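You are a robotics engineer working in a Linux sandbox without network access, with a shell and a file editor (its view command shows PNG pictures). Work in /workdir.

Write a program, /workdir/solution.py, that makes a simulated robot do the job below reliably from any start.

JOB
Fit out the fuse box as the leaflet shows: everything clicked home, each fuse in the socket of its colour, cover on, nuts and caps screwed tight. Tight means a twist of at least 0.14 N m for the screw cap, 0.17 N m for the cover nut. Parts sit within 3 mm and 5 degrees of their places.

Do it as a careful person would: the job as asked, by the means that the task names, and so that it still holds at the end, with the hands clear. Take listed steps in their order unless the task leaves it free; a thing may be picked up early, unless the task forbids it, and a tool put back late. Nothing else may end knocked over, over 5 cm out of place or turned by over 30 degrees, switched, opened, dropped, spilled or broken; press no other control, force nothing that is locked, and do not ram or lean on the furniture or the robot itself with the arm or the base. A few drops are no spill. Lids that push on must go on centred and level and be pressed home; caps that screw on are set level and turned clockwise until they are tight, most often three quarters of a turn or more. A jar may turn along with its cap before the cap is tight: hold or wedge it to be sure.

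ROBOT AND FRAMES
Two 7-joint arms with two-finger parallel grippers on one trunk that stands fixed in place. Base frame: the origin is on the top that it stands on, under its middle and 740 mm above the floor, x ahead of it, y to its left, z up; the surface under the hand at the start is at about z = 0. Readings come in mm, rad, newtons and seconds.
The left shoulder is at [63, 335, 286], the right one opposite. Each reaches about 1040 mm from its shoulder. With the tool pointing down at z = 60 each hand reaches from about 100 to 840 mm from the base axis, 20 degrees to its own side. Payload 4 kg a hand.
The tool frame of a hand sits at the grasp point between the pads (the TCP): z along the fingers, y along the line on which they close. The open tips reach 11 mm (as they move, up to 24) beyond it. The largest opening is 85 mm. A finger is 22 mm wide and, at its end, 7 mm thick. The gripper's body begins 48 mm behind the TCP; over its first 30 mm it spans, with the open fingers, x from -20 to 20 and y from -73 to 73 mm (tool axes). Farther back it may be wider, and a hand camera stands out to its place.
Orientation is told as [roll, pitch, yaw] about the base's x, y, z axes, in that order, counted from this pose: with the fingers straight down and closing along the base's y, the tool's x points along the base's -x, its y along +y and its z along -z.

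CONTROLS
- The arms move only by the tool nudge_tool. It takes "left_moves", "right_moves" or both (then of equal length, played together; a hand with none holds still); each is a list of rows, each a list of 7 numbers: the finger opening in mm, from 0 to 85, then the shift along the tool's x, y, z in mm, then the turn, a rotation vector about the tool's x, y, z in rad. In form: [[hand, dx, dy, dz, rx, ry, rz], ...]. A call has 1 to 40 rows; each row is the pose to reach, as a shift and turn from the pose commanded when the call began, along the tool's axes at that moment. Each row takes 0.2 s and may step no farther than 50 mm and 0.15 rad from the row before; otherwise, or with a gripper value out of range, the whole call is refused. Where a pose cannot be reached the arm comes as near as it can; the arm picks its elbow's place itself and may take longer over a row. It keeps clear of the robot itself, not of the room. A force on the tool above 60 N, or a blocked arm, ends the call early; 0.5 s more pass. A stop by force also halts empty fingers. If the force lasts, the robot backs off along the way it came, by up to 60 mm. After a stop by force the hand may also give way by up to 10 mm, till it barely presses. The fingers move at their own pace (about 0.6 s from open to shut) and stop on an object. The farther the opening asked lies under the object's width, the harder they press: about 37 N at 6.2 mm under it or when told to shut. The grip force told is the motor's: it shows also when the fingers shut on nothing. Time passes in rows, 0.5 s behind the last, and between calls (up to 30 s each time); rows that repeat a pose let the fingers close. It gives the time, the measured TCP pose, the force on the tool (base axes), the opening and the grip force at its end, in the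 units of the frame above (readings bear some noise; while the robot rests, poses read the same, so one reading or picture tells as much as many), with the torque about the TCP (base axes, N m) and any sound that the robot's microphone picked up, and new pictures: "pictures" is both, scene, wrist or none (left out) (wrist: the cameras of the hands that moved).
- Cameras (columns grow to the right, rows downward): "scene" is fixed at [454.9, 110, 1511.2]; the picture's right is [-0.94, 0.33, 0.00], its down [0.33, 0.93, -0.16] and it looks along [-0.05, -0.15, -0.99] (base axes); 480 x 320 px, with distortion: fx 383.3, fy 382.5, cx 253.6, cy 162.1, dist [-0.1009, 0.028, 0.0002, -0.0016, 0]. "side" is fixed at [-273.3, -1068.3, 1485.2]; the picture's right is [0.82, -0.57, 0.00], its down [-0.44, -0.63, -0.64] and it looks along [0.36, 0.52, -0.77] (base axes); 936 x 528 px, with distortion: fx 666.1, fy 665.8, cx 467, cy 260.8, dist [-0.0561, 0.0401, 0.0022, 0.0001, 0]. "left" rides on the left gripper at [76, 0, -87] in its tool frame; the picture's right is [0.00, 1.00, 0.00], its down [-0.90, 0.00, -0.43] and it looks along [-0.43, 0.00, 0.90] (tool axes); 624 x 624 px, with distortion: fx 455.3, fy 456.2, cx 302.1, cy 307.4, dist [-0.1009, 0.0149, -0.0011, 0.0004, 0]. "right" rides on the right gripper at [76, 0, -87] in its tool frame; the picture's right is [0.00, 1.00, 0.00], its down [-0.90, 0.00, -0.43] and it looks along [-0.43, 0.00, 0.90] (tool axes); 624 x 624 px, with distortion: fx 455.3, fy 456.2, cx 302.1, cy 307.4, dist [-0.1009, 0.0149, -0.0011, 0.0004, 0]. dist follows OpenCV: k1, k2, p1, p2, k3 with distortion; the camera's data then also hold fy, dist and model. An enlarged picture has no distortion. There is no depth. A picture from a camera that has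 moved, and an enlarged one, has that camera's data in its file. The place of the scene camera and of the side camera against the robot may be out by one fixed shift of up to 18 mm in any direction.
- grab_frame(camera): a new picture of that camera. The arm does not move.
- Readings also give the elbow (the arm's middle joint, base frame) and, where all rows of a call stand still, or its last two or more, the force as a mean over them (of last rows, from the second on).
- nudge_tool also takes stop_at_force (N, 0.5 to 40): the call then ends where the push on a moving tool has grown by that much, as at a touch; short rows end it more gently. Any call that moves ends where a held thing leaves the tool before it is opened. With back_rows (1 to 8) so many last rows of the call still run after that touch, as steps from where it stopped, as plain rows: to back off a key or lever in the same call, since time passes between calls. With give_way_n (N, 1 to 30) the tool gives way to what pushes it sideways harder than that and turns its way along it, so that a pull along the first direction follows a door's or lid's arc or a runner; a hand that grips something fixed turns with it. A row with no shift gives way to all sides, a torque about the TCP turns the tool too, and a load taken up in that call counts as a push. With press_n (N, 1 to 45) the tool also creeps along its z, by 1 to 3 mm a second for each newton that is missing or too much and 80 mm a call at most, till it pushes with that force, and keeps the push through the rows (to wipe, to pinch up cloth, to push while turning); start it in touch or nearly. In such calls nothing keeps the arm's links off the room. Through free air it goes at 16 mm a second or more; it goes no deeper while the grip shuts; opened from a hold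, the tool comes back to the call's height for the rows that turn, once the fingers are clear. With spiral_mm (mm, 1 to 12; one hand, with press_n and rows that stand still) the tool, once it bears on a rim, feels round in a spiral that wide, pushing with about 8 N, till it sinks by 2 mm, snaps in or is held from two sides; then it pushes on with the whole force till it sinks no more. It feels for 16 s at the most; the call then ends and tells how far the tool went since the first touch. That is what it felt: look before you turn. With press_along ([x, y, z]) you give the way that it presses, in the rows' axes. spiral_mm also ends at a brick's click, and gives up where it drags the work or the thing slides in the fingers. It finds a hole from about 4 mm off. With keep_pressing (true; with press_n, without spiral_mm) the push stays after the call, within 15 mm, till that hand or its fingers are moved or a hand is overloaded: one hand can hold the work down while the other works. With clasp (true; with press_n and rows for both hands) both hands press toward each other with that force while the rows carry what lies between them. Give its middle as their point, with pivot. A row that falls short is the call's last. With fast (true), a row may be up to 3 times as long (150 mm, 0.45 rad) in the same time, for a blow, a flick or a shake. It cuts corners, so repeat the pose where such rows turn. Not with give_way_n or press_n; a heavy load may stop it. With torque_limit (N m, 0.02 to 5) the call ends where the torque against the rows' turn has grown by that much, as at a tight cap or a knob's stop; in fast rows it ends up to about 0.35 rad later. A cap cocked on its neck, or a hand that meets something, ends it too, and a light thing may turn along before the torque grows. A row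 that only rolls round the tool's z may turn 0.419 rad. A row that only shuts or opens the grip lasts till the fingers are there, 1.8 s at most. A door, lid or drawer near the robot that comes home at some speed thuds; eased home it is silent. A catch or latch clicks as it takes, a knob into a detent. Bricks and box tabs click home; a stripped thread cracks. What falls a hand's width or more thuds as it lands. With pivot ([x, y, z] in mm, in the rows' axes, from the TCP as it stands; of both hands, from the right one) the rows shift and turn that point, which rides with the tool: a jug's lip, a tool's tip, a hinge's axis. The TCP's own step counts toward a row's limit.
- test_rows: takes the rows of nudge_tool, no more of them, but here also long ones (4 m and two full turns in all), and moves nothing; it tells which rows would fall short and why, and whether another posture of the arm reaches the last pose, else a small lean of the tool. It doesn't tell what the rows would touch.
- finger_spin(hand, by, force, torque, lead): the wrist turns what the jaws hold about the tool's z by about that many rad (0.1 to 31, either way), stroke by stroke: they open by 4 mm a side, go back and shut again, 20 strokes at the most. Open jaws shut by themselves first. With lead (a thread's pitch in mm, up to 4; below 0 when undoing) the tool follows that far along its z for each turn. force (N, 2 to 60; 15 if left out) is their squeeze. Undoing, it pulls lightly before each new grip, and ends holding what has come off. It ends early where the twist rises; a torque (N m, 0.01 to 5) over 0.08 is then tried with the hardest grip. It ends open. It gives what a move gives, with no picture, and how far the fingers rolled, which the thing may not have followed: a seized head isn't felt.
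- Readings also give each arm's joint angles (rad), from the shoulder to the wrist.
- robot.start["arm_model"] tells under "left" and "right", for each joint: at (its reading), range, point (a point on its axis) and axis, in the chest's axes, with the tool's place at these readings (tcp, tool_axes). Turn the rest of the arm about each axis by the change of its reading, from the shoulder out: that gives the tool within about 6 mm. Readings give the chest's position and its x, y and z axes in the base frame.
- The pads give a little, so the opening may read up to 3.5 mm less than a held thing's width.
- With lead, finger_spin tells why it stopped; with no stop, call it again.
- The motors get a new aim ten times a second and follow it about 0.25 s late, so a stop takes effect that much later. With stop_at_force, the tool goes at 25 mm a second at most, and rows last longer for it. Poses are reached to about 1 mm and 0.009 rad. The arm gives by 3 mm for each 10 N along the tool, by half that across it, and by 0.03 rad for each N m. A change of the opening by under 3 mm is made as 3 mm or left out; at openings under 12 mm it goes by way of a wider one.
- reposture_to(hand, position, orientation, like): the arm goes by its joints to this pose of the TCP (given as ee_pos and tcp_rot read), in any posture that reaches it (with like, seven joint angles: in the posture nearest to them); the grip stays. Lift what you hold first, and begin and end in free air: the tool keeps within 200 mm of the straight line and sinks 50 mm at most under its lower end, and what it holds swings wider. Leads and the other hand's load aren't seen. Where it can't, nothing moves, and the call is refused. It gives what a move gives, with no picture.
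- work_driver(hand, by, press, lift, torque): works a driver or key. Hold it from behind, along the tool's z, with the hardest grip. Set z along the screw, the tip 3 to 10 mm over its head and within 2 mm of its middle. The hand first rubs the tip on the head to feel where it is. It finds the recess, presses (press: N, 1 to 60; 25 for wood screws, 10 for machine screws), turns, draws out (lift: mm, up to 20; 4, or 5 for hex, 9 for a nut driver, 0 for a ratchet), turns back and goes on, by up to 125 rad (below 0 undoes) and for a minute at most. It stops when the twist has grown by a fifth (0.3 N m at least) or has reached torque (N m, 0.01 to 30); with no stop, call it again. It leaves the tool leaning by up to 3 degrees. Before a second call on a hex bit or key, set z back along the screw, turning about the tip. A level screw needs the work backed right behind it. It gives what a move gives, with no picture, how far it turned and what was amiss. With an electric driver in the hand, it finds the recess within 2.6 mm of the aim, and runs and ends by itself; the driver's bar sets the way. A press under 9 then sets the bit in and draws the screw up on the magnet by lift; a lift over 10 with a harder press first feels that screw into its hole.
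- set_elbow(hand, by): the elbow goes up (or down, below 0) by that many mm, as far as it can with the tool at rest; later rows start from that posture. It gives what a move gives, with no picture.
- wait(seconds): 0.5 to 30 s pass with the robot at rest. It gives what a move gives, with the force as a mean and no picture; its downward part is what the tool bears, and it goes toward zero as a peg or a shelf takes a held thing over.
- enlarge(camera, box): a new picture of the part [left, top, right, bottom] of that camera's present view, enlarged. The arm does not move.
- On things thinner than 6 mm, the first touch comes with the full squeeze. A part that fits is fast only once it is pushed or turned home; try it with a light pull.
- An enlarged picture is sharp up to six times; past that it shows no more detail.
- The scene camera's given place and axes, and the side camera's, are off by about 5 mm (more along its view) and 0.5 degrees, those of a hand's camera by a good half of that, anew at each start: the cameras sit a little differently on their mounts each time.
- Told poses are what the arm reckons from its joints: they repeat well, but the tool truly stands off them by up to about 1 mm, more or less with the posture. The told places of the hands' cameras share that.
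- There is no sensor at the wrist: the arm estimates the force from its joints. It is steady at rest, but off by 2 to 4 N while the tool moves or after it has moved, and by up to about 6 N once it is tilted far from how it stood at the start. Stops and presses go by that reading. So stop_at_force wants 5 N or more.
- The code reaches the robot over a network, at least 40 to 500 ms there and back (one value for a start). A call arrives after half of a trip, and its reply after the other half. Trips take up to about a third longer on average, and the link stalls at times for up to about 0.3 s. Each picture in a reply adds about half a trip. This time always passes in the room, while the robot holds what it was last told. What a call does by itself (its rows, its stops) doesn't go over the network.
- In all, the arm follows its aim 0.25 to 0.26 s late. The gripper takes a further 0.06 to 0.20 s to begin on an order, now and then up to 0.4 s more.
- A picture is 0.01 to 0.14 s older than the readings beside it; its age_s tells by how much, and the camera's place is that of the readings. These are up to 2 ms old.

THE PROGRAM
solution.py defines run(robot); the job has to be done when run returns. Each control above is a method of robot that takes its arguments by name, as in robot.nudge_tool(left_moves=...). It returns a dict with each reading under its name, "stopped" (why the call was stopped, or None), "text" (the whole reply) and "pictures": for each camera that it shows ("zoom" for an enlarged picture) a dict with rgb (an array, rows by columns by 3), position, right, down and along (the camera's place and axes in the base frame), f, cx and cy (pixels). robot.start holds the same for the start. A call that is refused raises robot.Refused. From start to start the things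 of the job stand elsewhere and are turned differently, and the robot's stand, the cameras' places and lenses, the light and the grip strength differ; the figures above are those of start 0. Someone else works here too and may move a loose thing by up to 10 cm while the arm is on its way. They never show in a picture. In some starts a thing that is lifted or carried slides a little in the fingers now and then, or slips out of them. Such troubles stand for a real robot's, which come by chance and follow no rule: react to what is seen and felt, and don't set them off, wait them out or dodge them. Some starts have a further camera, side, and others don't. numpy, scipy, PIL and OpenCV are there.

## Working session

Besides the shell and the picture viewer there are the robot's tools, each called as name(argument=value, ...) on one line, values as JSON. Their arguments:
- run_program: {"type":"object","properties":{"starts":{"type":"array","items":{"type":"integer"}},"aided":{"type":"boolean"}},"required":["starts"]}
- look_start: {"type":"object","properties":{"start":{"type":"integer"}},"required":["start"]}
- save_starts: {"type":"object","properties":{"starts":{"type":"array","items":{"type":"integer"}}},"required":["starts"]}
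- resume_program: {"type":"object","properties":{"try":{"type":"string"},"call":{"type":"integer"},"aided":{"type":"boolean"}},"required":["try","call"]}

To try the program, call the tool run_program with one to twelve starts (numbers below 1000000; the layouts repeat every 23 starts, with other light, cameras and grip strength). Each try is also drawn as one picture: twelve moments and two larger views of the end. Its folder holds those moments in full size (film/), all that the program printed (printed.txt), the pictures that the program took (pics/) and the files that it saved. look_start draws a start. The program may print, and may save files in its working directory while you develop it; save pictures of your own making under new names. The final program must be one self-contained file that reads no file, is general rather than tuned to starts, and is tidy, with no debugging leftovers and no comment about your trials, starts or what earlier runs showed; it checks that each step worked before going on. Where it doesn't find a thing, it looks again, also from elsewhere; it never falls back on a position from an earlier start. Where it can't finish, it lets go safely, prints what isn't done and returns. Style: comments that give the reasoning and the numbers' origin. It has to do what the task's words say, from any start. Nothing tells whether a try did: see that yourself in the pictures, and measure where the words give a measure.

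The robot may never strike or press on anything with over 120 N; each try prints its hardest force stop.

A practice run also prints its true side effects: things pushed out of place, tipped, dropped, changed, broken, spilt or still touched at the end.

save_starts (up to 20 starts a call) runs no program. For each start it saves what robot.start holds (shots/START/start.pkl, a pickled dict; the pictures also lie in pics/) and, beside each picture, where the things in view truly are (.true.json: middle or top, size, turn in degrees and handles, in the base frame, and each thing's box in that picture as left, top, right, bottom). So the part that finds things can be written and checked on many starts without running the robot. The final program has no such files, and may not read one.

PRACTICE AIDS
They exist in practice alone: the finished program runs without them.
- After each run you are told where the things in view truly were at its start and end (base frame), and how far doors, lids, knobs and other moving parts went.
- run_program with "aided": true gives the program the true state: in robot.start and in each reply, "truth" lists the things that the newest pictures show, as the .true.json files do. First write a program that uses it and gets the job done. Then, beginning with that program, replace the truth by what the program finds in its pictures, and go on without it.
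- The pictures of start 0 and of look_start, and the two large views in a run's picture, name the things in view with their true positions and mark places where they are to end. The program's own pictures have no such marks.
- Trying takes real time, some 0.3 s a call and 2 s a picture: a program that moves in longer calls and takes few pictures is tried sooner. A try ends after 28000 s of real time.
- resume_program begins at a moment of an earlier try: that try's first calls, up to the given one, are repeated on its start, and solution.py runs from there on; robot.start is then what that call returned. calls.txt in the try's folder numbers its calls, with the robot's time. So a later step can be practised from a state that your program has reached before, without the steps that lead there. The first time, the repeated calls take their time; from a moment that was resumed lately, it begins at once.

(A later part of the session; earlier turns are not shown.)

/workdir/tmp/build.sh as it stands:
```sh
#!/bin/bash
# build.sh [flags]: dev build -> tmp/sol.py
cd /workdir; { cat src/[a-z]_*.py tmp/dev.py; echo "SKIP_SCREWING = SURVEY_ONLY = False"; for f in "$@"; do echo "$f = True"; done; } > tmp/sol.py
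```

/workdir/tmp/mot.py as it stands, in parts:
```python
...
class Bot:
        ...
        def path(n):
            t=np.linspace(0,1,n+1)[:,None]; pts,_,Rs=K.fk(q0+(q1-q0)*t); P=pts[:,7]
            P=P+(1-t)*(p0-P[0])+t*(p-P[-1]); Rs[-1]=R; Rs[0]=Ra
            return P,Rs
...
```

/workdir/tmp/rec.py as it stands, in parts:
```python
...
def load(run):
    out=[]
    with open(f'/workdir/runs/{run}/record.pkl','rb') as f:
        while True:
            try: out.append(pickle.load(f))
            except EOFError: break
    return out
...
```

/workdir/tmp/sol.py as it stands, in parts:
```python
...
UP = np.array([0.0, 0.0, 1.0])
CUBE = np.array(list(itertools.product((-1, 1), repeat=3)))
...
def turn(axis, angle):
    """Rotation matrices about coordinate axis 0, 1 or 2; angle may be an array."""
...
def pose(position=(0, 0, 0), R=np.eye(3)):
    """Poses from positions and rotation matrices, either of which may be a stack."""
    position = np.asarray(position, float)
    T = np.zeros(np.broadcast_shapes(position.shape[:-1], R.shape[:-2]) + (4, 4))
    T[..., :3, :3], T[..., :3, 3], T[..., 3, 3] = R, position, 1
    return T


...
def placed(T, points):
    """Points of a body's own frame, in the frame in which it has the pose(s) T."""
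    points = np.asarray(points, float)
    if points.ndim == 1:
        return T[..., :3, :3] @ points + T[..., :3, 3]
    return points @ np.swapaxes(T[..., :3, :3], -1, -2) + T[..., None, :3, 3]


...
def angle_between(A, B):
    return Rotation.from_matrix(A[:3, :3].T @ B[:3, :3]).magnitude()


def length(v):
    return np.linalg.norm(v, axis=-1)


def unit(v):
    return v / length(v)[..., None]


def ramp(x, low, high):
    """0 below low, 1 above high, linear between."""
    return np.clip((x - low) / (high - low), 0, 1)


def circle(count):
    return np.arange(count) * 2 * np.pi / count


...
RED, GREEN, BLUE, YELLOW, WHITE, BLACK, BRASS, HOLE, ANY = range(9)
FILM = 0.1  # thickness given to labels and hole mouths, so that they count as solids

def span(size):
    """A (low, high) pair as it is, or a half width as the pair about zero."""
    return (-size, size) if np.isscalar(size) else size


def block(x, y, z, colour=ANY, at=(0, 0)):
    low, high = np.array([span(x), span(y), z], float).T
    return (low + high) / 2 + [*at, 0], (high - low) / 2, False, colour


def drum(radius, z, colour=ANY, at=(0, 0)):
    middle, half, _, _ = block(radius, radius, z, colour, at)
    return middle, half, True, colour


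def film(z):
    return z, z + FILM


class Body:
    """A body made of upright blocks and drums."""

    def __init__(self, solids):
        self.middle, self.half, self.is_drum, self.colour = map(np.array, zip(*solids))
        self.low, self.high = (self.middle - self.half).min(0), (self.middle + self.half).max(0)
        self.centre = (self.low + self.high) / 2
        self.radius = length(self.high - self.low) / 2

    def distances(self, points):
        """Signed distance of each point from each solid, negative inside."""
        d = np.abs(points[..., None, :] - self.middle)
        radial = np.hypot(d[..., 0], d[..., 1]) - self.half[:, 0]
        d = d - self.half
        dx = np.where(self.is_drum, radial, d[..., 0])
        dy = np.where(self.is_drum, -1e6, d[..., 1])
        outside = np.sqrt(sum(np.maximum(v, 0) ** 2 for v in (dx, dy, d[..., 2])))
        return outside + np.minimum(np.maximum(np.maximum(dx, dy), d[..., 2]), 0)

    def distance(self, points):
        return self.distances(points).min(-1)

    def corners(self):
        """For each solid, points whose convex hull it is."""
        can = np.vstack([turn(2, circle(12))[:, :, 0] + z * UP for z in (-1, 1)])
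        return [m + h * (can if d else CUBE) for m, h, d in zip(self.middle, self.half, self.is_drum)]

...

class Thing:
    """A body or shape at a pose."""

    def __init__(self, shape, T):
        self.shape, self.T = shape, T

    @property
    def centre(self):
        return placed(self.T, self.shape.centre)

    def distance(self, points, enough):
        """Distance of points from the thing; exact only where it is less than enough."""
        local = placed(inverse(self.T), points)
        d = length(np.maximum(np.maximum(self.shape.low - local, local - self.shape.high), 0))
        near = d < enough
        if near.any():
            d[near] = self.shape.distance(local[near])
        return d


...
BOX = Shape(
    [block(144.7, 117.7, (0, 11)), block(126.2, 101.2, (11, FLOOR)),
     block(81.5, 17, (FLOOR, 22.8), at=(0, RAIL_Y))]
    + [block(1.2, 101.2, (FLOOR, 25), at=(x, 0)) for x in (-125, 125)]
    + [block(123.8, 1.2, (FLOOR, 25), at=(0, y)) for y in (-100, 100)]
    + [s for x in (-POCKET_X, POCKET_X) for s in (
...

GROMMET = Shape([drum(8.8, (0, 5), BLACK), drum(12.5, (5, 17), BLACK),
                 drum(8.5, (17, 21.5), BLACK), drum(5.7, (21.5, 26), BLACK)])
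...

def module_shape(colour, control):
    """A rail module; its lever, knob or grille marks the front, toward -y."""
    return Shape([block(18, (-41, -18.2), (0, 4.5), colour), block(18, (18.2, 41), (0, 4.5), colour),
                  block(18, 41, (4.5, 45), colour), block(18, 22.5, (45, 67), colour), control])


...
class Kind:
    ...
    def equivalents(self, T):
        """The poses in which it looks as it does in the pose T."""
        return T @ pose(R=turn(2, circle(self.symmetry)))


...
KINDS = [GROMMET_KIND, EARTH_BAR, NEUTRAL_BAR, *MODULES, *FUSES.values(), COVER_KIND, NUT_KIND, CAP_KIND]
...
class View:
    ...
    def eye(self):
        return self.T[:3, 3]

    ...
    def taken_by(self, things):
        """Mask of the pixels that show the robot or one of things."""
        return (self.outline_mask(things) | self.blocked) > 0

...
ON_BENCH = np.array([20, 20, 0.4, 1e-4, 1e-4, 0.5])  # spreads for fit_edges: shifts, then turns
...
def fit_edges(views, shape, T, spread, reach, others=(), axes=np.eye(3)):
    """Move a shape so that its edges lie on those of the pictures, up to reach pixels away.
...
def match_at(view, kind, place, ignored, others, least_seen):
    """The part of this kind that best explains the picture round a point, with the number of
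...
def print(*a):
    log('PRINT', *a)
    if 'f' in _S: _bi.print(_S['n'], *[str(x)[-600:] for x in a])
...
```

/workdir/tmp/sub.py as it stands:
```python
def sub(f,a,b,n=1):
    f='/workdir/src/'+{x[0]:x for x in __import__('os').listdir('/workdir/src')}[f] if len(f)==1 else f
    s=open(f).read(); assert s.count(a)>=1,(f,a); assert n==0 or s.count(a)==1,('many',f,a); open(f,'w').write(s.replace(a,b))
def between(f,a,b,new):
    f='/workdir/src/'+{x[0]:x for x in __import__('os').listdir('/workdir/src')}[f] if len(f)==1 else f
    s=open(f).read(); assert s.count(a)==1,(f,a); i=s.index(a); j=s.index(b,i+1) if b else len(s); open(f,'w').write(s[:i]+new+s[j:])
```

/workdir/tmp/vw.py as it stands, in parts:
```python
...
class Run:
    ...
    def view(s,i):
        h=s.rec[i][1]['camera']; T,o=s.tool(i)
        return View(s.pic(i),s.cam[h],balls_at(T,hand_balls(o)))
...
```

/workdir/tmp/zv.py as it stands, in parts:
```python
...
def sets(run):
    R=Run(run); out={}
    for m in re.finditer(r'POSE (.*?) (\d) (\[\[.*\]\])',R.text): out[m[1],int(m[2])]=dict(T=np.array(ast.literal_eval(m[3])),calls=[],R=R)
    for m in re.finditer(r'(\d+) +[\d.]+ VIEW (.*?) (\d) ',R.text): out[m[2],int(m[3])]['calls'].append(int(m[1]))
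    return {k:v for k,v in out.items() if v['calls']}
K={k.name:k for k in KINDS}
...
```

```bash
cd /workdir; cp -r src tmp/src_020; cd tmp; cat > e5.py <<'EOF'
from sub import *
between('b','def block(x, y','class Thing:','''def block(x, y, z, colour=ANY, at=(0, 0)):
    """A solid: its middle, its half sizes, its radii at bottom and top if it is round, and its colour."""
    low, high = np.array([span(x), span(y), z], float).T
    return (low + high) / 2 + [*at, 0], (high - low) / 2, np.zeros(2), colour


def drum(radius, z, colour=ANY, at=(0, 0)):
    """A cylinder, or a cone if radius is a pair."""
    middle, half, _, _ = block(np.max(radius), np.max(radius), z, colour, at)
    return middle, half, radius + np.zeros(2), colour


def lathe(colour, *profile):
    """Drums for a round body, from its (radius, height) corners."""
    return [drum((r0, r1), (z0, z1), colour) for (r0, z0), (r1, z1) in itertools.pairwise(profile) if z1 > z0]


def film(z):
    return z, z + FILM


class Body:
    """A body made of upright blocks and drums."""

    def __init__(self, solids):
        self.solids = solids
        self.middle, self.half, self.radii, _ = map(np.array, zip(*solids))
        self.low, self.high = (self.middle - self.half).min(0), (self.middle + self.half).max(0)
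        self.centre = (self.low + self.high) / 2
        self.radius = length(self.high - self.low) / 2

    def distance(self, points):
        """Signed distance of points from the body, negative inside."""
        d = points[..., None, :] - self.middle
        bottom, top = self.radii.T
        radius = bottom + (top - bottom) * ramp(d[..., 2] / self.half[:, 2], -1, 1)
        radial, d = np.hypot(d[..., 0], d[..., 1]) - radius, np.abs(d) - self.half
        dx, dy = np.where(top > 0, radial, d[..., 0]), np.where(top > 0, -1e6, d[..., 1])
        outside = np.sqrt(sum(np.maximum(v, 0) ** 2 for v in (dx, dy, d[..., 2])))
        return (outside + np.minimum(np.maximum(np.maximum(dx, dy), d[..., 2]), 0)).min(-1)

    def corners(self):
        """For each solid, points whose convex hull it is."""
        ring = turn(2, circle(12))[:, :, 0]
        return [middle + (np.vstack([r * ring + z * half[2] * UP for r, z in zip(radii, (-1, 1))])
                          if radii[0] else half * CUBE) for middle, half, radii, _ in self.solids]


class Shape(Body):
    """A body with samples of its faces and edges, to be matched to pictures."""

    def __init__(self, solids):
        super().__init__(solids)
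        self._sample_faces(self.radius / 6)  # a few hundred samples whatever the size
        self._sample_edges(min(self.radius / 12, 7))

    def _sample_faces(self, pitch):
        def cells(half):
            count = int(np.ceil(2 * half / pitch))
            return ((np.arange(count) + 0.5) * 2 / count - 1) * half

        rows = []  # position, normal, area, colour
        for middle, half, radii, colour in self.solids:
            for axis, side in itertools.product([2] if radii[0] else range(3), (-1, 1)):
                e = np.roll(np.eye(3), -axis, 0)
                a, b = e[1:] @ half
                grid = [(u, v) for u in cells(a) for v in cells(b)]
                rows += [[*(middle + side * half * e[0] + u * e[1] + v * e[2]), *(side * e[0]),
                          4 * a * b / len(grid), colour]
                         for u, v in grid if not radii[0] or np.hypot(u, v) < radii[int(side > 0)]]
            if radii[0]:
                heights, slope = cells(half[2]), (radii[1] - radii[0]) / (2 * half[2])
                area = 4 * np.pi * radii.mean() * half[2] * np.hypot(1, slope) / (16 * len(heights))
                rows += [[*(middle + (radii.mean() + slope * z) * n + z * UP), *unit(n - slope * UP), area, colour]
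                         for n in turn(2, circle(16))[:, :, 0] for z in heights]
        rows = np.array(rows)
        bare = self.distance(rows[:, :3] + rows[:, 3:6] * FILM / 2) > 0
        rows = rows[bare & (rows[:, 6] > pitch * FILM * 2)]
        self.skin, self.normal, self.area = rows[:, :3], rows[:, 3:6], rows[:, 6]
        self.skin_colour = rows[:, 7].astype(int)

    def _sample_edges(self, pitch):
        rows = []  # position, direction, a direction across
        for middle, half, radii, _ in self.solids:
            levels = (-1, 1) if half[2] > FILM else (1,)
            if radii[0]:
                for z in levels:
                    radius = radii[int(z > 0)]
                    rows += [[*(middle + radius * R[:, 0] + z * half[2] * UP), *R[:, 1], *UP]
                             for R in turn(2, circle(max(12, int(2 * np.pi * radius / pitch))))]
                continue
            for axis in range(3):
                e = np.roll(np.eye(3), -axis, 0)
                count = int(2 * half[axis] / pitch)
                for u, v, i in itertools.product((-1, 1), (-1, 1), range(count)):
                    corner = u * e[1] + v * e[2] + ((i + 0.5) * 2 / count - 1) * e[0]
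                    if axis == 2 or corner[2] in levels:
                        rows.append([*(middle + half * corner), *e[0], *e[1]])
        rows = np.unique(np.round(rows, 6), axis=0)
        # Where the body fills half of the way round, or all of it, there is no edge to be seen.
        across = np.stack([rows[:, 6:], np.cross(rows[:, 3:6], rows[:, 6:])], 1)
        probes = rows[:, None, :3] + 0.4 * FILM * turn(2, circle(24) + 0.1)[:, :2, 0] @ across
        filled = (self.distance(probes) < 0).mean(1)
        self.edges = rows[(np.abs(filled - 0.5) > 0.06) & (filled < CONCAVE), :6]
        self.edge_pitch = pitch

    def outline(self, eye):
        """Edge points and their directions, with the cylinders' contours as seen from eye."""
        rows = [self.edges]
        for middle, half, radii, _ in self.solids:
            heights = np.arange(self.edge_pitch - half[2], half[2] - 1, self.edge_pitch)
            if radii[0] and radii[0] == radii[1] and len(heights):
                dx, dy, _ = eye - middle
                graze = np.arccos(min(1, half[0] / np.hypot(dx, dy)))
                for n in turn(2, np.arctan2(dy, dx) + np.array([-graze, graze]))[:, :, 0]:
                    points = middle + half[0] * n + heights[:, None] * UP
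                    rows.append(np.c_[points, np.tile(UP, (len(heights), 1))])
        rows = np.vstack(rows)
        return rows[:, :3], rows[:, 3:]


''')
sub('b','FILM = 0.1 ','import os; CONCAVE = float(os.environ.get("CONCAVE", 0.9))  # dev\nFILM = 0.1 ')
between('b','GROMMET = Shape(','def module_shape','''GROMMET = Shape(lathe(BLACK, (7.5, 0), (9, 2), (9, 6), (12.4, 6), (12.4, 17.2), (11.5, 18),
                      (8.5, 18), (8.5, 22), (5.5, 22), (5.5, 26)))
NUT = Shape(lathe(YELLOW, (7.6, 0), (7.6, 4.1), (12.4, 4.1), (12.4, 14.8))
            + [drum(3.7, film(z)) for z in (-FILM, 14.8)])
CAP = Shape([drum(13.9, (0, 10), YELLOW), *lathe(WHITE, (17, 10), (17, 31), (14.3, 34)),
             drum(12.3, film(-FILM)), drum(5.3, film(34))])


def fuse_shape(colour):
    return Shape([drum(6, (0, 5)), *lathe(colour, (6, 5), (10.5, 10.5), (10.5, 46.6), (8, 49)),
                  drum(7, (49, 50.1)), drum(4.4, film(50.1), colour)])


def bar_shape(colour):
    # The brass may look like wood or glare white, so its colour isn't judged.
    screws = [drum(2.8, film(26.5), at=(0, y)) for y in range(-24, 25, 8)]
    return Shape([block(7, 32, (0, 20), colour), block(4.5, 29, (20, 26.5)), *screws])


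''')
EOF
python e5.py; grep -n "distances\|is_drum\|\.colour\b\|BRASS" ../src/*.py; bash build.sh; python zv.py grommet nut cap fuse; CONCAVE=0.5 python zv.py grommet nut cap fuse; python - <<'EOF'
import sys; sys.path.insert(0,'/workdir/tmp')
from sol import *
for k in KINDS: print(k.name,len(k.shape.edges),len(k.shape.skin),len(k.grips),[g.fits for g in k.grips].count(True))
print(len(BOX.edges))
EOF
```

```text
../src/b_shapes.py:3:# Colour classes.  YELLOW includes tan, and BRASS is yellow or glares; a HOLE in the cover is
../src/b_shapes.py:5:RED, GREEN, BLUE, YELLOW, WHITE, BLACK, BRASS, HOLE, ANY = range(9)
../src/c_hand.py:83:        self.name, self.count, self.shape, self.colour = name, count, shape, colour
../src/d_vision.py:40:        maps[BRASS] = np.maximum(maps[YELLOW], plain * ramp(light, 0.5, 0.75))
../src/d_vision.py:245:    mask = cv2.morphologyEx(((view.maps[kind.colour] > 0.55) & ~ignored).astype(np.uint8),
../src/f_room.py:39:    (other balls); larger distances than enough are told as enough."""
../src/i_job.py:106:        colours = {kind.colour for kind in self.missing()}
../src/i_job.py:107:        known = [t for t in self.things() if t not in loose or t.kind.colour not in colours]
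../src/i_job.py:108:        kinds = [kind for kind in KINDS if kind.colour in colours]
('cap', 0) 0.8200836820083682 [175.48 -91.6   16.86] [-0.01  0.    1.  ]
('cap', 1) 0.8033175355450237 [101.08 120.75  17.01] [ 1.   -0.01  0.01]
('cap', 2) 0.8542805100182149 [ 99.61 119.86  17.47] [ 0.01  0.   -1.  ]
('red fuse', 1) 0.7874015748031497 [ 338.87 -677.8    10.  ] [0.87 0.5  0.01]
('grommet', 0) 0.7693761814744802 [267.12 244.98  13.01] [-0.  0.  1.]
('grommet', 1) 0.7987421383647799 [ 60.41 120.19  12.68] [ 1.    0.01 -0.  ]
('grommet', 2) 0.851685393258427 [ 60.16 120.04  13.17] [-0.01  0.01 -1.  ]
('nut', 0) 0.5923566878980892 [163.58 146.57   7.29] [-0.03 -0.    1.  ]
('nut', 1) 0.696078431372549 [181.77 161.04  12.02] [0.86 0.52 0.03]
[624 624] [2000.1 2000.1]
('cap', 0) 0.8200836820083682 [175.48 -91.6   16.86] [-0.01  0.    1.  ]
('cap', 1) 0.8033175355450237 [101.08 120.75  17.01] [ 1.   -0.01  0.01]
('cap', 2) 0.8297872340425532 [ 99.6  119.87  17.44] [ 0.01 -0.   -1.  ]
('red fuse', 1) 0.7605633802816901 [ 338.86 -677.81    9.91] [0.87 0.5  0.01]
('grommet', 0) 0.7229437229437229 [267.18 244.97  13.12] [-0.01  0.    1.  ]
('grommet', 1) 0.7719714964370546 [ 60.41 120.21  12.58] [ 1.    0.01 -0.01]
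('grommet', 2) 0.83 [ 60.15 120.05  13.1 ] [-0.01  0.   -1.  ]
('nut', 0) 0.5923566878980892 [163.58 146.57   7.29] [-0.03 -0.    1.  ]
('nut', 1) 0.7027972027972028 [181.75 161.04  11.99] [0.85 0.52 0.03]
[624 624] [2000.1 2000.1]
   0    0.0 PRINT grommet 304 261 24 1
   0    0.0 PRINT earth bar 304 236 96 2
   0    0.0 PRINT neutral bar 304 236 96 2
   0    0.0 PRINT main switch 230 294 122 2
   0    0.0 PRINT earth-leakage breaker 230 294 122 2
   0    0.0 PRINT timer 220 302 122 2
   0    0.0 PRINT bell transformer 212 286 122 2
   0    0.0 PRINT green fuse 152 245 24 1
   0    0.0 PRINT red fuse 152 245 24 1
   0    0.0 PRINT blue fuse 152 245 24 1
   0    0.0 PRINT yellow fuse 152 245 24 1
   0    0.0 PRINT cover 524 255 22 2
   0    0.0 PRINT nut 186 214 24 1
   0    0.0 PRINT cap 236 225 24 1
   0    0.0 PRINT 1694
```

```bash
cd /workdir/tmp; cat > bench1.py <<'EOF'
"""single close views with known poses -> bench1.pkl"""
from zv import *
cases=[]
S={**sets('021_start13'),**sets('021_start3')}
for key,s in S.items():
    vs=[s['R'].view(i) for i in s['calls']]; k=K[key[0]]
    T,sup=fit_edges(vs,k.shape,s['T'],np.array([5,5,.3,.01,.01,.3]),12)
    cases.append(('%s/%d'%key,s['R'].rec is None,[(run,i) for run in ['021_start13' if key[0] in('cap','red fuse') else '021_start3'] for i in s['calls']],key[0],T))
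def add(run,calls,name,at,rest):
    R=Run(run); vs=[R.view(i) for i in calls]; k=K[name]; best=(0,)
    for yaw in circle(24):
        T,s=fit_edges(vs,k.shape,pose((*at,0),turn(2,yaw))@k.rests[rest],ON_BENCH,14)
        if s>best[0]: best=s,T
    print(run,calls,best[0],placed(best[1],k.shape.centre),best[1][:3,2]); cases.append((run,0,[(run,i) for i in calls],name,best[1]))
add('020_start8',[87,95,104,106,109,118,127,135,147],'grommet',(100,120),1)
add('020_start8',[161,165,168,172,177,181],'grommet',(100,120),2)
add('020_start12',[102,106,122,137,139],'grommet',(217,23),1)
add('020_start10',[181,188,195,212,217,219,226,228,240],'neutral bar',(480,-505),0)
pickle.dump(cases,open('bench1.pkl','wb'))
EOF
python bench1.py; cat > t30.py <<'EOF'
from zv import *
import sol
runs={}; bad=0; n=0
for tag,_,calls,name,T in pickle.load(open('bench1.pkl','rb')):
    k=K[name]; out=[]
    for run,i in calls:
        R=runs.setdefault(run,None) or Run(run); runs[run]=R; v=R.view(i); c=placed(T,k.shape.centre)
        p,e=match_at(v,k,c+[2,-2,0],v.taken_by([]),[],0.3)
        ang=p and min(angle_between(E,p.T) for E in k.equivalents(T))
        if p and k.is_round: ang=np.arccos(np.clip(T[:3,2]@p.T[:3,2],-1,1))
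        ok=p and ang<0.2 and length(p.centre-c)<3; bad+=not ok; n+=1
        out.append('%d:%s'%(i,'None' if not p else '%.2f%s'%(p.quality,'' if ok else '!(%.0f°,%.0f)'%(np.degrees(ang),length(p.centre-c)))))
    print(tag,name,' '.join(out))
print(bad,'of',n)
EOF
time python t30.py
```

```text
020_start8 [87, 95, 104, 106, 109, 118, 127, 135, 147] 0.8143350604490501 [ 96.71 120.14  12.23] [-1.   -0.02 -0.  ]
020_start8 [161, 165, 168, 172, 177, 181] 0.8610354223433242 [ 99.36 120.78  12.98] [-0.  0. -1.]
020_start12 [102, 106, 122, 137, 139] 0.6654545454545454 [215.6   24.99  12.43] [-0.27  0.96 -0.  ]
020_start10 [181, 188, 195, 212, 217, 219, 226, 228, 240] 0.6456140350877193 [ 479.33 -505.34   13.26] [-0.  0.  1.]
cap/0 cap 40:0.99 45:0.74 49:0.73 53:0.86
cap/1 cap 72:0.84 77:0.85 81:0.71 85:0.85
cap/2 cap 113:0.98 119:0.27 123:0.29 127:0.34
red fuse/1 red fuse 149:0.81 154:0.79 158:0.76 163:0.80
grommet/0 grommet 37:0.74 42:0.80 46:0.76 50:0.75
grommet/1 grommet 69:0.77 74:0.52!(179°,2) 80:0.85 86:0.80
grommet/2 grommet 114:1.00 118:0.79 123:0.83 128:0.83
nut/0 nut 132:0.45 136:0.64 140:0.56 144:0.63
nut/1 nut 164:0.83 168:0.77 172:0.53!(179°,5) 176:0.78
020_start8 grommet 87:0.64!(178°,3) 95:0.87 104:0.84 106:0.59!(179°,3) 109:0.52!(174°,3) 118:0.91 127:0.66!(177°,3) 135:0.84 147:0.85
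020_start8 grommet 161:0.87 165:0.85 168:0.90 172:0.85 177:0.86 181:0.85
020_start12 grommet 102:0.42!(57°,2) 106:0.44!(140°,1) 122:0.47!(90°,3) 137:0.47!(112°,4) 139:0.42!(90°,3)
020_start10 neutral bar 181:None 188:0.15!(180°,4) 195:None 212:None 217:None 219:0.08!(90°,22) 226:0.10!(90°,19) 228:None 240:0.19!(90°,20)
20 of 65
real	0m7.813s
user	0m11.412s
sys	0m0.736s
```

```bash
cd /workdir; wc -l src/*.py; ls tmp | head -100; cat tmp/build.sh; cat src/a_head.py src/b_shapes.py
```

```text
   90 src/a_head.py
  214 src/b_shapes.py
  167 src/c_hand.py
  356 src/d_vision.py
  106 src/e_chain.py
   69 src/f_room.py
  151 src/g_arm.py
  281 src/h_plan.py
  435 src/i_job.py
 1869 total
a.txt
b.txt
base.py
bench1.pkl
bench1.py
boxpar.pkl
boxpar2.pkl
build.sh
col.py
cr.py
dev.py
dimfit.py
e1.py
e2.py
e3.py
e4.py
e5.py
exp.py
fake.py
g.py
gbox.py
gbox2.py
gbox3.py
geo.py
k0.py
kin.py
m.png
m1.png
m2.png
m20.png
m3.png
mont.py
mot.py
ortho.py
ov.py
ov2.py
pl.sh
rec.py
replay.py
repost.pkl
rv.py
scenes0.png
scenes1.png
show.py
sol.py
solution_018.py
src_020
st6.pkl
sub.py
t1.py
t10.py
t11.py
t12.py
t13.py
t14.py
t15.py
t16.py
t17.py
t18.py
t19.py
t2.py
t20.py
t21.py
t22.py
t23.py
t24.py
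t25.py
t26.py
t27.py
t28.py
t29.py
t3.py
t30.py
t4.py
t5.py
t6.py
t7.py
t8.py
t9.py
truthall.py
util.py
vt.py
vw.py
zv.py
#!/bin/bash
# build.sh [flags]: dev build -> tmp/sol.py
cd /workdir; { cat src/[a-z]_*.py tmp/dev.py; echo "SKIP_SCREWING = SURVEY_ONLY = False"; for f in "$@"; do echo "$f = True"; done; } > tmp/sol.py
"""Fit out the fuse box as its leaflet shows.

The hand cameras survey the bench and find the box and the twenty loose parts by matching
models of them to the pictures.  Each part is then looked at again from close by, stood up
on a free spot if it lies on its side or is out of the right arm's reach, lined up over its
place in a picture that shows both, pressed or screwed home, and checked.

Units are mm, rad, N and s.  Poses are 4 x 4 matrices in the robot's base frame.
"""
import contextlib
import functools
import heapq
import itertools

import cv2
import numpy as np
from scipy.optimize import least_squares
from scipy.spatial.transform import Rotation

HANDS = ("left", "right")
UP = np.array([0.0, 0.0, 1.0])
CUBE = np.array(list(itertools.product((-1, 1), repeat=3)))
TOOL_DOWN = np.diag([-1.0, 1.0, -1.0])  # the tool's axes at roll = pitch = yaw = 0


# ------------------------------------------------------------------------------ geometry

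def turn(axis, angle):
    """Rotation matrices about coordinate axis 0, 1 or 2; angle may be an array."""
    angle = np.asarray(angle, float)
    i, j = (axis + 1) % 3, (axis + 2) % 3
    R = np.zeros(angle.shape + (3, 3))
    R[..., axis, axis] = 1
    R[..., i, i] = R[..., j, j] = np.cos(angle)
    R[..., j, i] = np.sin(angle)
    R[..., i, j] = -np.sin(angle)
    return R


def pose(position=(0, 0, 0), R=np.eye(3)):
    """Poses from positions and rotation matrices, either of which may be a stack."""
    position = np.asarray(position, float)
    T = np.zeros(np.broadcast_shapes(position.shape[:-1], R.shape[:-2]) + (4, 4))
    T[..., :3, :3], T[..., :3, 3], T[..., 3, 3] = R, position, 1
    return T


def inverse(T):
    return np.linalg.inv(T)


def placed(T, points):
    """Points of a body's own frame, in the frame in which it has the pose(s) T."""
    points = np.asarray(points, float)
    if points.ndim == 1:
        return T[..., :3, :3] @ points + T[..., :3, 3]
    return points @ np.swapaxes(T[..., :3, :3], -1, -2) + T[..., None, :3, 3]


def twisted(T, about, shift, rotvec):
    """T turned about a point and then shifted."""
    R = Rotation.from_rotvec(rotvec).as_matrix()
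    return pose(about + shift - R @ about, R) @ T


def raised(T, height):
    return pose(np.multiply.outer(height, UP)) @ T


def angle_between(A, B):
    return Rotation.from_matrix(A[:3, :3].T @ B[:3, :3]).magnitude()


def length(v):
    return np.linalg.norm(v, axis=-1)


def unit(v):
    return v / length(v)[..., None]


def ramp(x, low, high):
    """0 below low, 1 above high, linear between."""
    return np.clip((x - low) / (high - low), 0, 1)


def circle(count):
    return np.arange(count) * 2 * np.pi / count


# -------------------------------------------------------------------------------- shapes

# Colour classes.  YELLOW includes tan, and BRASS is yellow or glares; a HOLE in the cover is
# anything but white.
RED, GREEN, BLUE, YELLOW, WHITE, BLACK, BRASS, HOLE, ANY = range(9)
import os; CONCAVE = float(os.environ.get("CONCAVE", 0.9))  # dev
FILM = 0.1  # thickness given to labels and hole mouths, so that they count as solids


def span(size):
    """A (low, high) pair as it is, or a half width as the pair about zero."""
    return (-size, size) if np.isscalar(size) else size


def block(x, y, z, colour=ANY, at=(0, 0)):
    """A solid: its middle, its half sizes, its radii at bottom and top if it is round, and its colour."""
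    low, high = np.array([span(x), span(y), z], float).T
    return (low + high) / 2 + [*at, 0], (high - low) / 2, np.zeros(2), colour


def drum(radius, z, colour=ANY, at=(0, 0)):
    """A cylinder, or a cone if radius is a pair."""
    middle, half, _, _ = block(np.max(radius), np.max(radius), z, colour, at)
    return middle, half, radius + np.zeros(2), colour


def lathe(colour, *profile):
    """Drums for a round body, from its (radius, height) corners."""
    return [drum((r0, r1), (z0, z1), colour) for (r0, z0), (r1, z1) in itertools.pairwise(profile) if z1 > z0]


def film(z):
    return z, z + FILM


class Body:
    """A body made of upright blocks and drums."""

    def __init__(self, solids):
        self.solids = solids
        self.middle, self.half, self.radii, _ = map(np.array, zip(*solids))
        self.low, self.high = (self.middle - self.half).min(0), (self.middle + self.half).max(0)
        self.centre = (self.low + self.high) / 2
        self.radius = length(self.high - self.low) / 2

    def distance(self, points):
        """Signed distance of points from the body, negative inside."""
        d = points[..., None, :] - self.middle
        bottom, top = self.radii.T
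        radius = bottom + (top - bottom) * ramp(d[..., 2] / self.half[:, 2], -1, 1)
        radial, d = np.hypot(d[..., 0], d[..., 1]) - radius, np.abs(d) - self.half
        dx, dy = np.where(top > 0, radial, d[..., 0]), np.where(top > 0, -1e6, d[..., 1])
        outside = np.sqrt(sum(np.maximum(v, 0) ** 2 for v in (dx, dy, d[..., 2])))
        return (outside + np.minimum(np.maximum(np.maximum(dx, dy), d[..., 2]), 0)).min(-1)

    def corners(self):
        """For each solid, points whose convex hull it is."""
        ring = turn(2, circle(12))[:, :, 0]
        return [middle + (np.vstack([r * ring + z * half[2] * UP for r, z in zip(radii, (-1, 1))])
                          if radii[0] else half * CUBE) for middle, half, radii, _ in self.solids]


class Shape(Body):
    """A body with samples of its faces and edges, to be matched to pictures."""

    def __init__(self, solids):
        super().__init__(solids)
        self._sample_faces(self.radius / 6)  # a few hundred samples whatever the size
        self._sample_edges(min(self.radius / 12, 7))

    def _sample_faces(self, pitch):
        def cells(half):
            count = int(np.ceil(2 * half / pitch))
            return ((np.arange(count) + 0.5) * 2 / count - 1) * half

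        rows = []  # position, normal, area, colour
        for middle, half, radii, colour in self.solids:
            for axis, side in itertools.product([2] if radii[0] else range(3), (-1, 1)):
                e = np.roll(np.eye(3), -axis, 0)
                a, b = e[1:] @ half
                grid = [(u, v) for u in cells(a) for v in cells(b)]
                rows += [[*(middle + side * half * e[0] + u * e[1] + v * e[2]), *(side * e[0]),
                          4 * a * b / len(grid), colour]
                         for u, v in grid if not radii[0] or np.hypot(u, v) < radii[int(side > 0)]]
            if radii[0]:
                heights, slope = cells(half[2]), (radii[1] - radii[0]) / (2 * half[2])
                area = 4 * np.pi * radii.mean() * half[2] * np.hypot(1, slope) / (16 * len(heights))
                rows += [[*(middle + (radii.mean() + slope * z) * n + z * UP), *unit(n - slope * UP), area, colour]
                         for n in turn(2, circle(16))[:, :, 0] for z in heights]
        rows = np.array(rows)
        bare = self.distance(rows[:, :3] + rows[:, 3:6] * FILM / 2) > 0
        rows = rows[bare & (rows[:, 6] > pitch * FILM * 2)]
        self.skin, self.normal, self.area = rows[:, :3], rows[:, 3:6], rows[:, 6]
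        self.skin_colour = rows[:, 7].astype(int)

    def _sample_edges(self, pitch):
        rows = []  # position, direction, a direction across
        for middle, half, radii, _ in self.solids:
            levels = (-1, 1) if half[2] > FILM else (1,)
            if radii[0]:
                for z in levels:
                    radius = radii[int(z > 0)]
                    rows += [[*(middle + radius * R[:, 0] + z * half[2] * UP), *R[:, 1], *UP]
                             for R in turn(2, circle(max(12, int(2 * np.pi * radius / pitch))))]
                continue
            for axis in range(3):
                e = np.roll(np.eye(3), -axis, 0)
                count = int(2 * half[axis] / pitch)
                for u, v, i in itertools.product((-1, 1), (-1, 1), range(count)):
                    corner = u * e[1] + v * e[2] + ((i + 0.5) * 2 / count - 1) * e[0]
                    if axis == 2 or corner[2] in levels:
                        rows.append([*(middle + half * corner), *e[0], *e[1]])
        rows = np.unique(np.round(rows, 6), axis=0)
        # Where the body fills half of the way round, or all of it, there is no edge to be seen.
        across = np.stack([rows[:, 6:], np.cross(rows[:, 3:6], rows[:, 6:])], 1)
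        probes = rows[:, None, :3] + 0.4 * FILM * turn(2, circle(24) + 0.1)[:, :2, 0] @ across
        filled = (self.distance(probes) < 0).mean(1)
        self.edges = rows[(np.abs(filled - 0.5) > 0.06) & (filled < CONCAVE), :6]
        self.edge_pitch = pitch

    def outline(self, eye):
        """Edge points and their directions, with the cylinders' contours as seen from eye."""
        rows = [self.edges]
        for middle, half, radii, _ in self.solids:
            heights = np.arange(self.edge_pitch - half[2], half[2] - 1, self.edge_pitch)
            if radii[0] and radii[0] == radii[1] and len(heights):
                dx, dy, _ = eye - middle
                graze = np.arccos(min(1, half[0] / np.hypot(dx, dy)))
                for n in turn(2, np.arctan2(dy, dx) + np.array([-graze, graze]))[:, :, 0]:
                    points = middle + half[0] * n + heights[:, None] * UP
                    rows.append(np.c_[points, np.tile(UP, (len(heights), 1))])
        rows = np.vstack(rows)
        return rows[:, :3], rows[:, 3:]


class Thing:
    """A body or shape at a pose."""

    def __init__(self, shape, T):
        self.shape, self.T = shape, T

    @property
    def centre(self):
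        return placed(self.T, self.shape.centre)

    def distance(self, points, enough):
        """Distance of points from the thing; exact only where it is less than enough."""
        local = placed(inverse(self.T), points)
        d = length(np.maximum(np.maximum(self.shape.low - local, local - self.shape.high), 0))
        near = d < enough
        if near.any():
            d[near] = self.shape.distance(local[near])
        return d


# All sizes below were measured by fitting these models to close pictures from several sides
# and by touch.  The box's frame has its origin on the bench under the box's middle, x to the
# right and y toward the sockets, as in the leaflet's view from above.
FLOOR = 16.0
RAIL_Y = -50.0
SLOT_PITCH = 38.55
POCKET_X = 103.0
GROMMET_AT = [(x, 20) for x in (-58, 0, 58)]
SOCKET_AT = [(x, 66) for x in (-87, -29, 29, 87)]
STUD_AT = [(x, 18) for x in (-110, 110)]
LABEL_Y = 38.0  # the sockets' colour labels, on the floor and on the cover

BOX = Shape(
    [block(144.7, 117.7, (0, 11)), block(126.2, 101.2, (11, FLOOR)),
     block(81.5, 17, (FLOOR, 22.8), at=(0, RAIL_Y))]
    + [block(1.2, 101.2, (FLOOR, 25), at=(x, 0)) for x in (-125, 125)]
    + [block(123.8, 1.2, (FLOOR, 25), at=(0, y)) for y in (-100, 100)]
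    + [s for x in (-POCKET_X, POCKET_X) for s in (
        block(9.66, 34.6, (FLOOR, 21.3), at=(x, RAIL_Y)),
        block(7.55, 32.5, film(21.3), at=(x, RAIL_Y)))]
    + [s for at in GROMMET_AT for s in (
        drum(12.2, (FLOOR, 21.7), at=at), drum(9.2, film(21.7), at=at))]
    + [s for at in SOCKET_AT for s in (
        block(21.75, 21.75, (FLOOR, 35.3), at=at), drum(18.07, (35.3, 71.7), at=at),
        drum(15.17, film(71.7), at=at), block(11, 4.5, film(FLOOR), at=(at[0], LABEL_Y)))]
    + [s for at in STUD_AT for s in (drum(6, (FLOOR, 65.8), at=at), drum(2.5, (65.8, 78.9), at=at))])

COVER = Shape(
    [block(130.5, 105.5, (0, 51.5), WHITE), block(35, 7, (51.5, 70), WHITE, (0, 10)),
     block(77.9, 23.5, film(51.5), HOLE, (0, RAIL_Y))]
    + [drum(19.2, film(51.5), HOLE, at) for at in SOCKET_AT]
    + [drum(3.8, film(51.5), HOLE, at) for at in STUD_AT]
    + [block(9, 4, film(51.5), ANY, (x, LABEL_Y)) for x, _ in SOCKET_AT])

GROMMET = Shape(lathe(BLACK, (7.5, 0), (9, 2), (9, 6), (12.4, 6), (12.4, 17.2), (11.5, 18),
                      (8.5, 18), (8.5, 22), (5.5, 22), (5.5, 26)))
NUT = Shape(lathe(YELLOW, (7.6, 0), (7.6, 4.1), (12.4, 4.1), (12.4, 14.8))
            + [drum(3.7, film(z)) for z in (-FILM, 14.8)])
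CAP = Shape([drum(13.9, (0, 10), YELLOW), *lathe(WHITE, (17, 10), (17, 31), (14.3, 34)),
             drum(12.3, film(-FILM)), drum(5.3, film(34))])


def fuse_shape(colour):
    return Shape([drum(6, (0, 5)), *lathe(colour, (6, 5), (10.5, 10.5), (10.5, 46.6), (8, 49)),
                  drum(7, (49, 50.1)), drum(4.4, film(50.1), colour)])


def bar_shape(colour):
    # The brass may look like wood or glare white, so its colour isn't judged.
    screws = [drum(2.8, film(26.5), at=(0, y)) for y in range(-24, 25, 8)]
    return Shape([block(7, 32, (0, 20), colour), block(4.5, 29, (20, 26.5)), *screws])


def module_shape(colour, control):
    """A rail module; its lever, knob or grille marks the front, toward -y."""
    return Shape([block(18, (-41, -18.2), (0, 4.5), colour), block(18, (18.2, 41), (0, 4.5), colour),
                  block(18, 41, (4.5, 45), colour), block(18, 22.5, (45, 67), colour), control])
```

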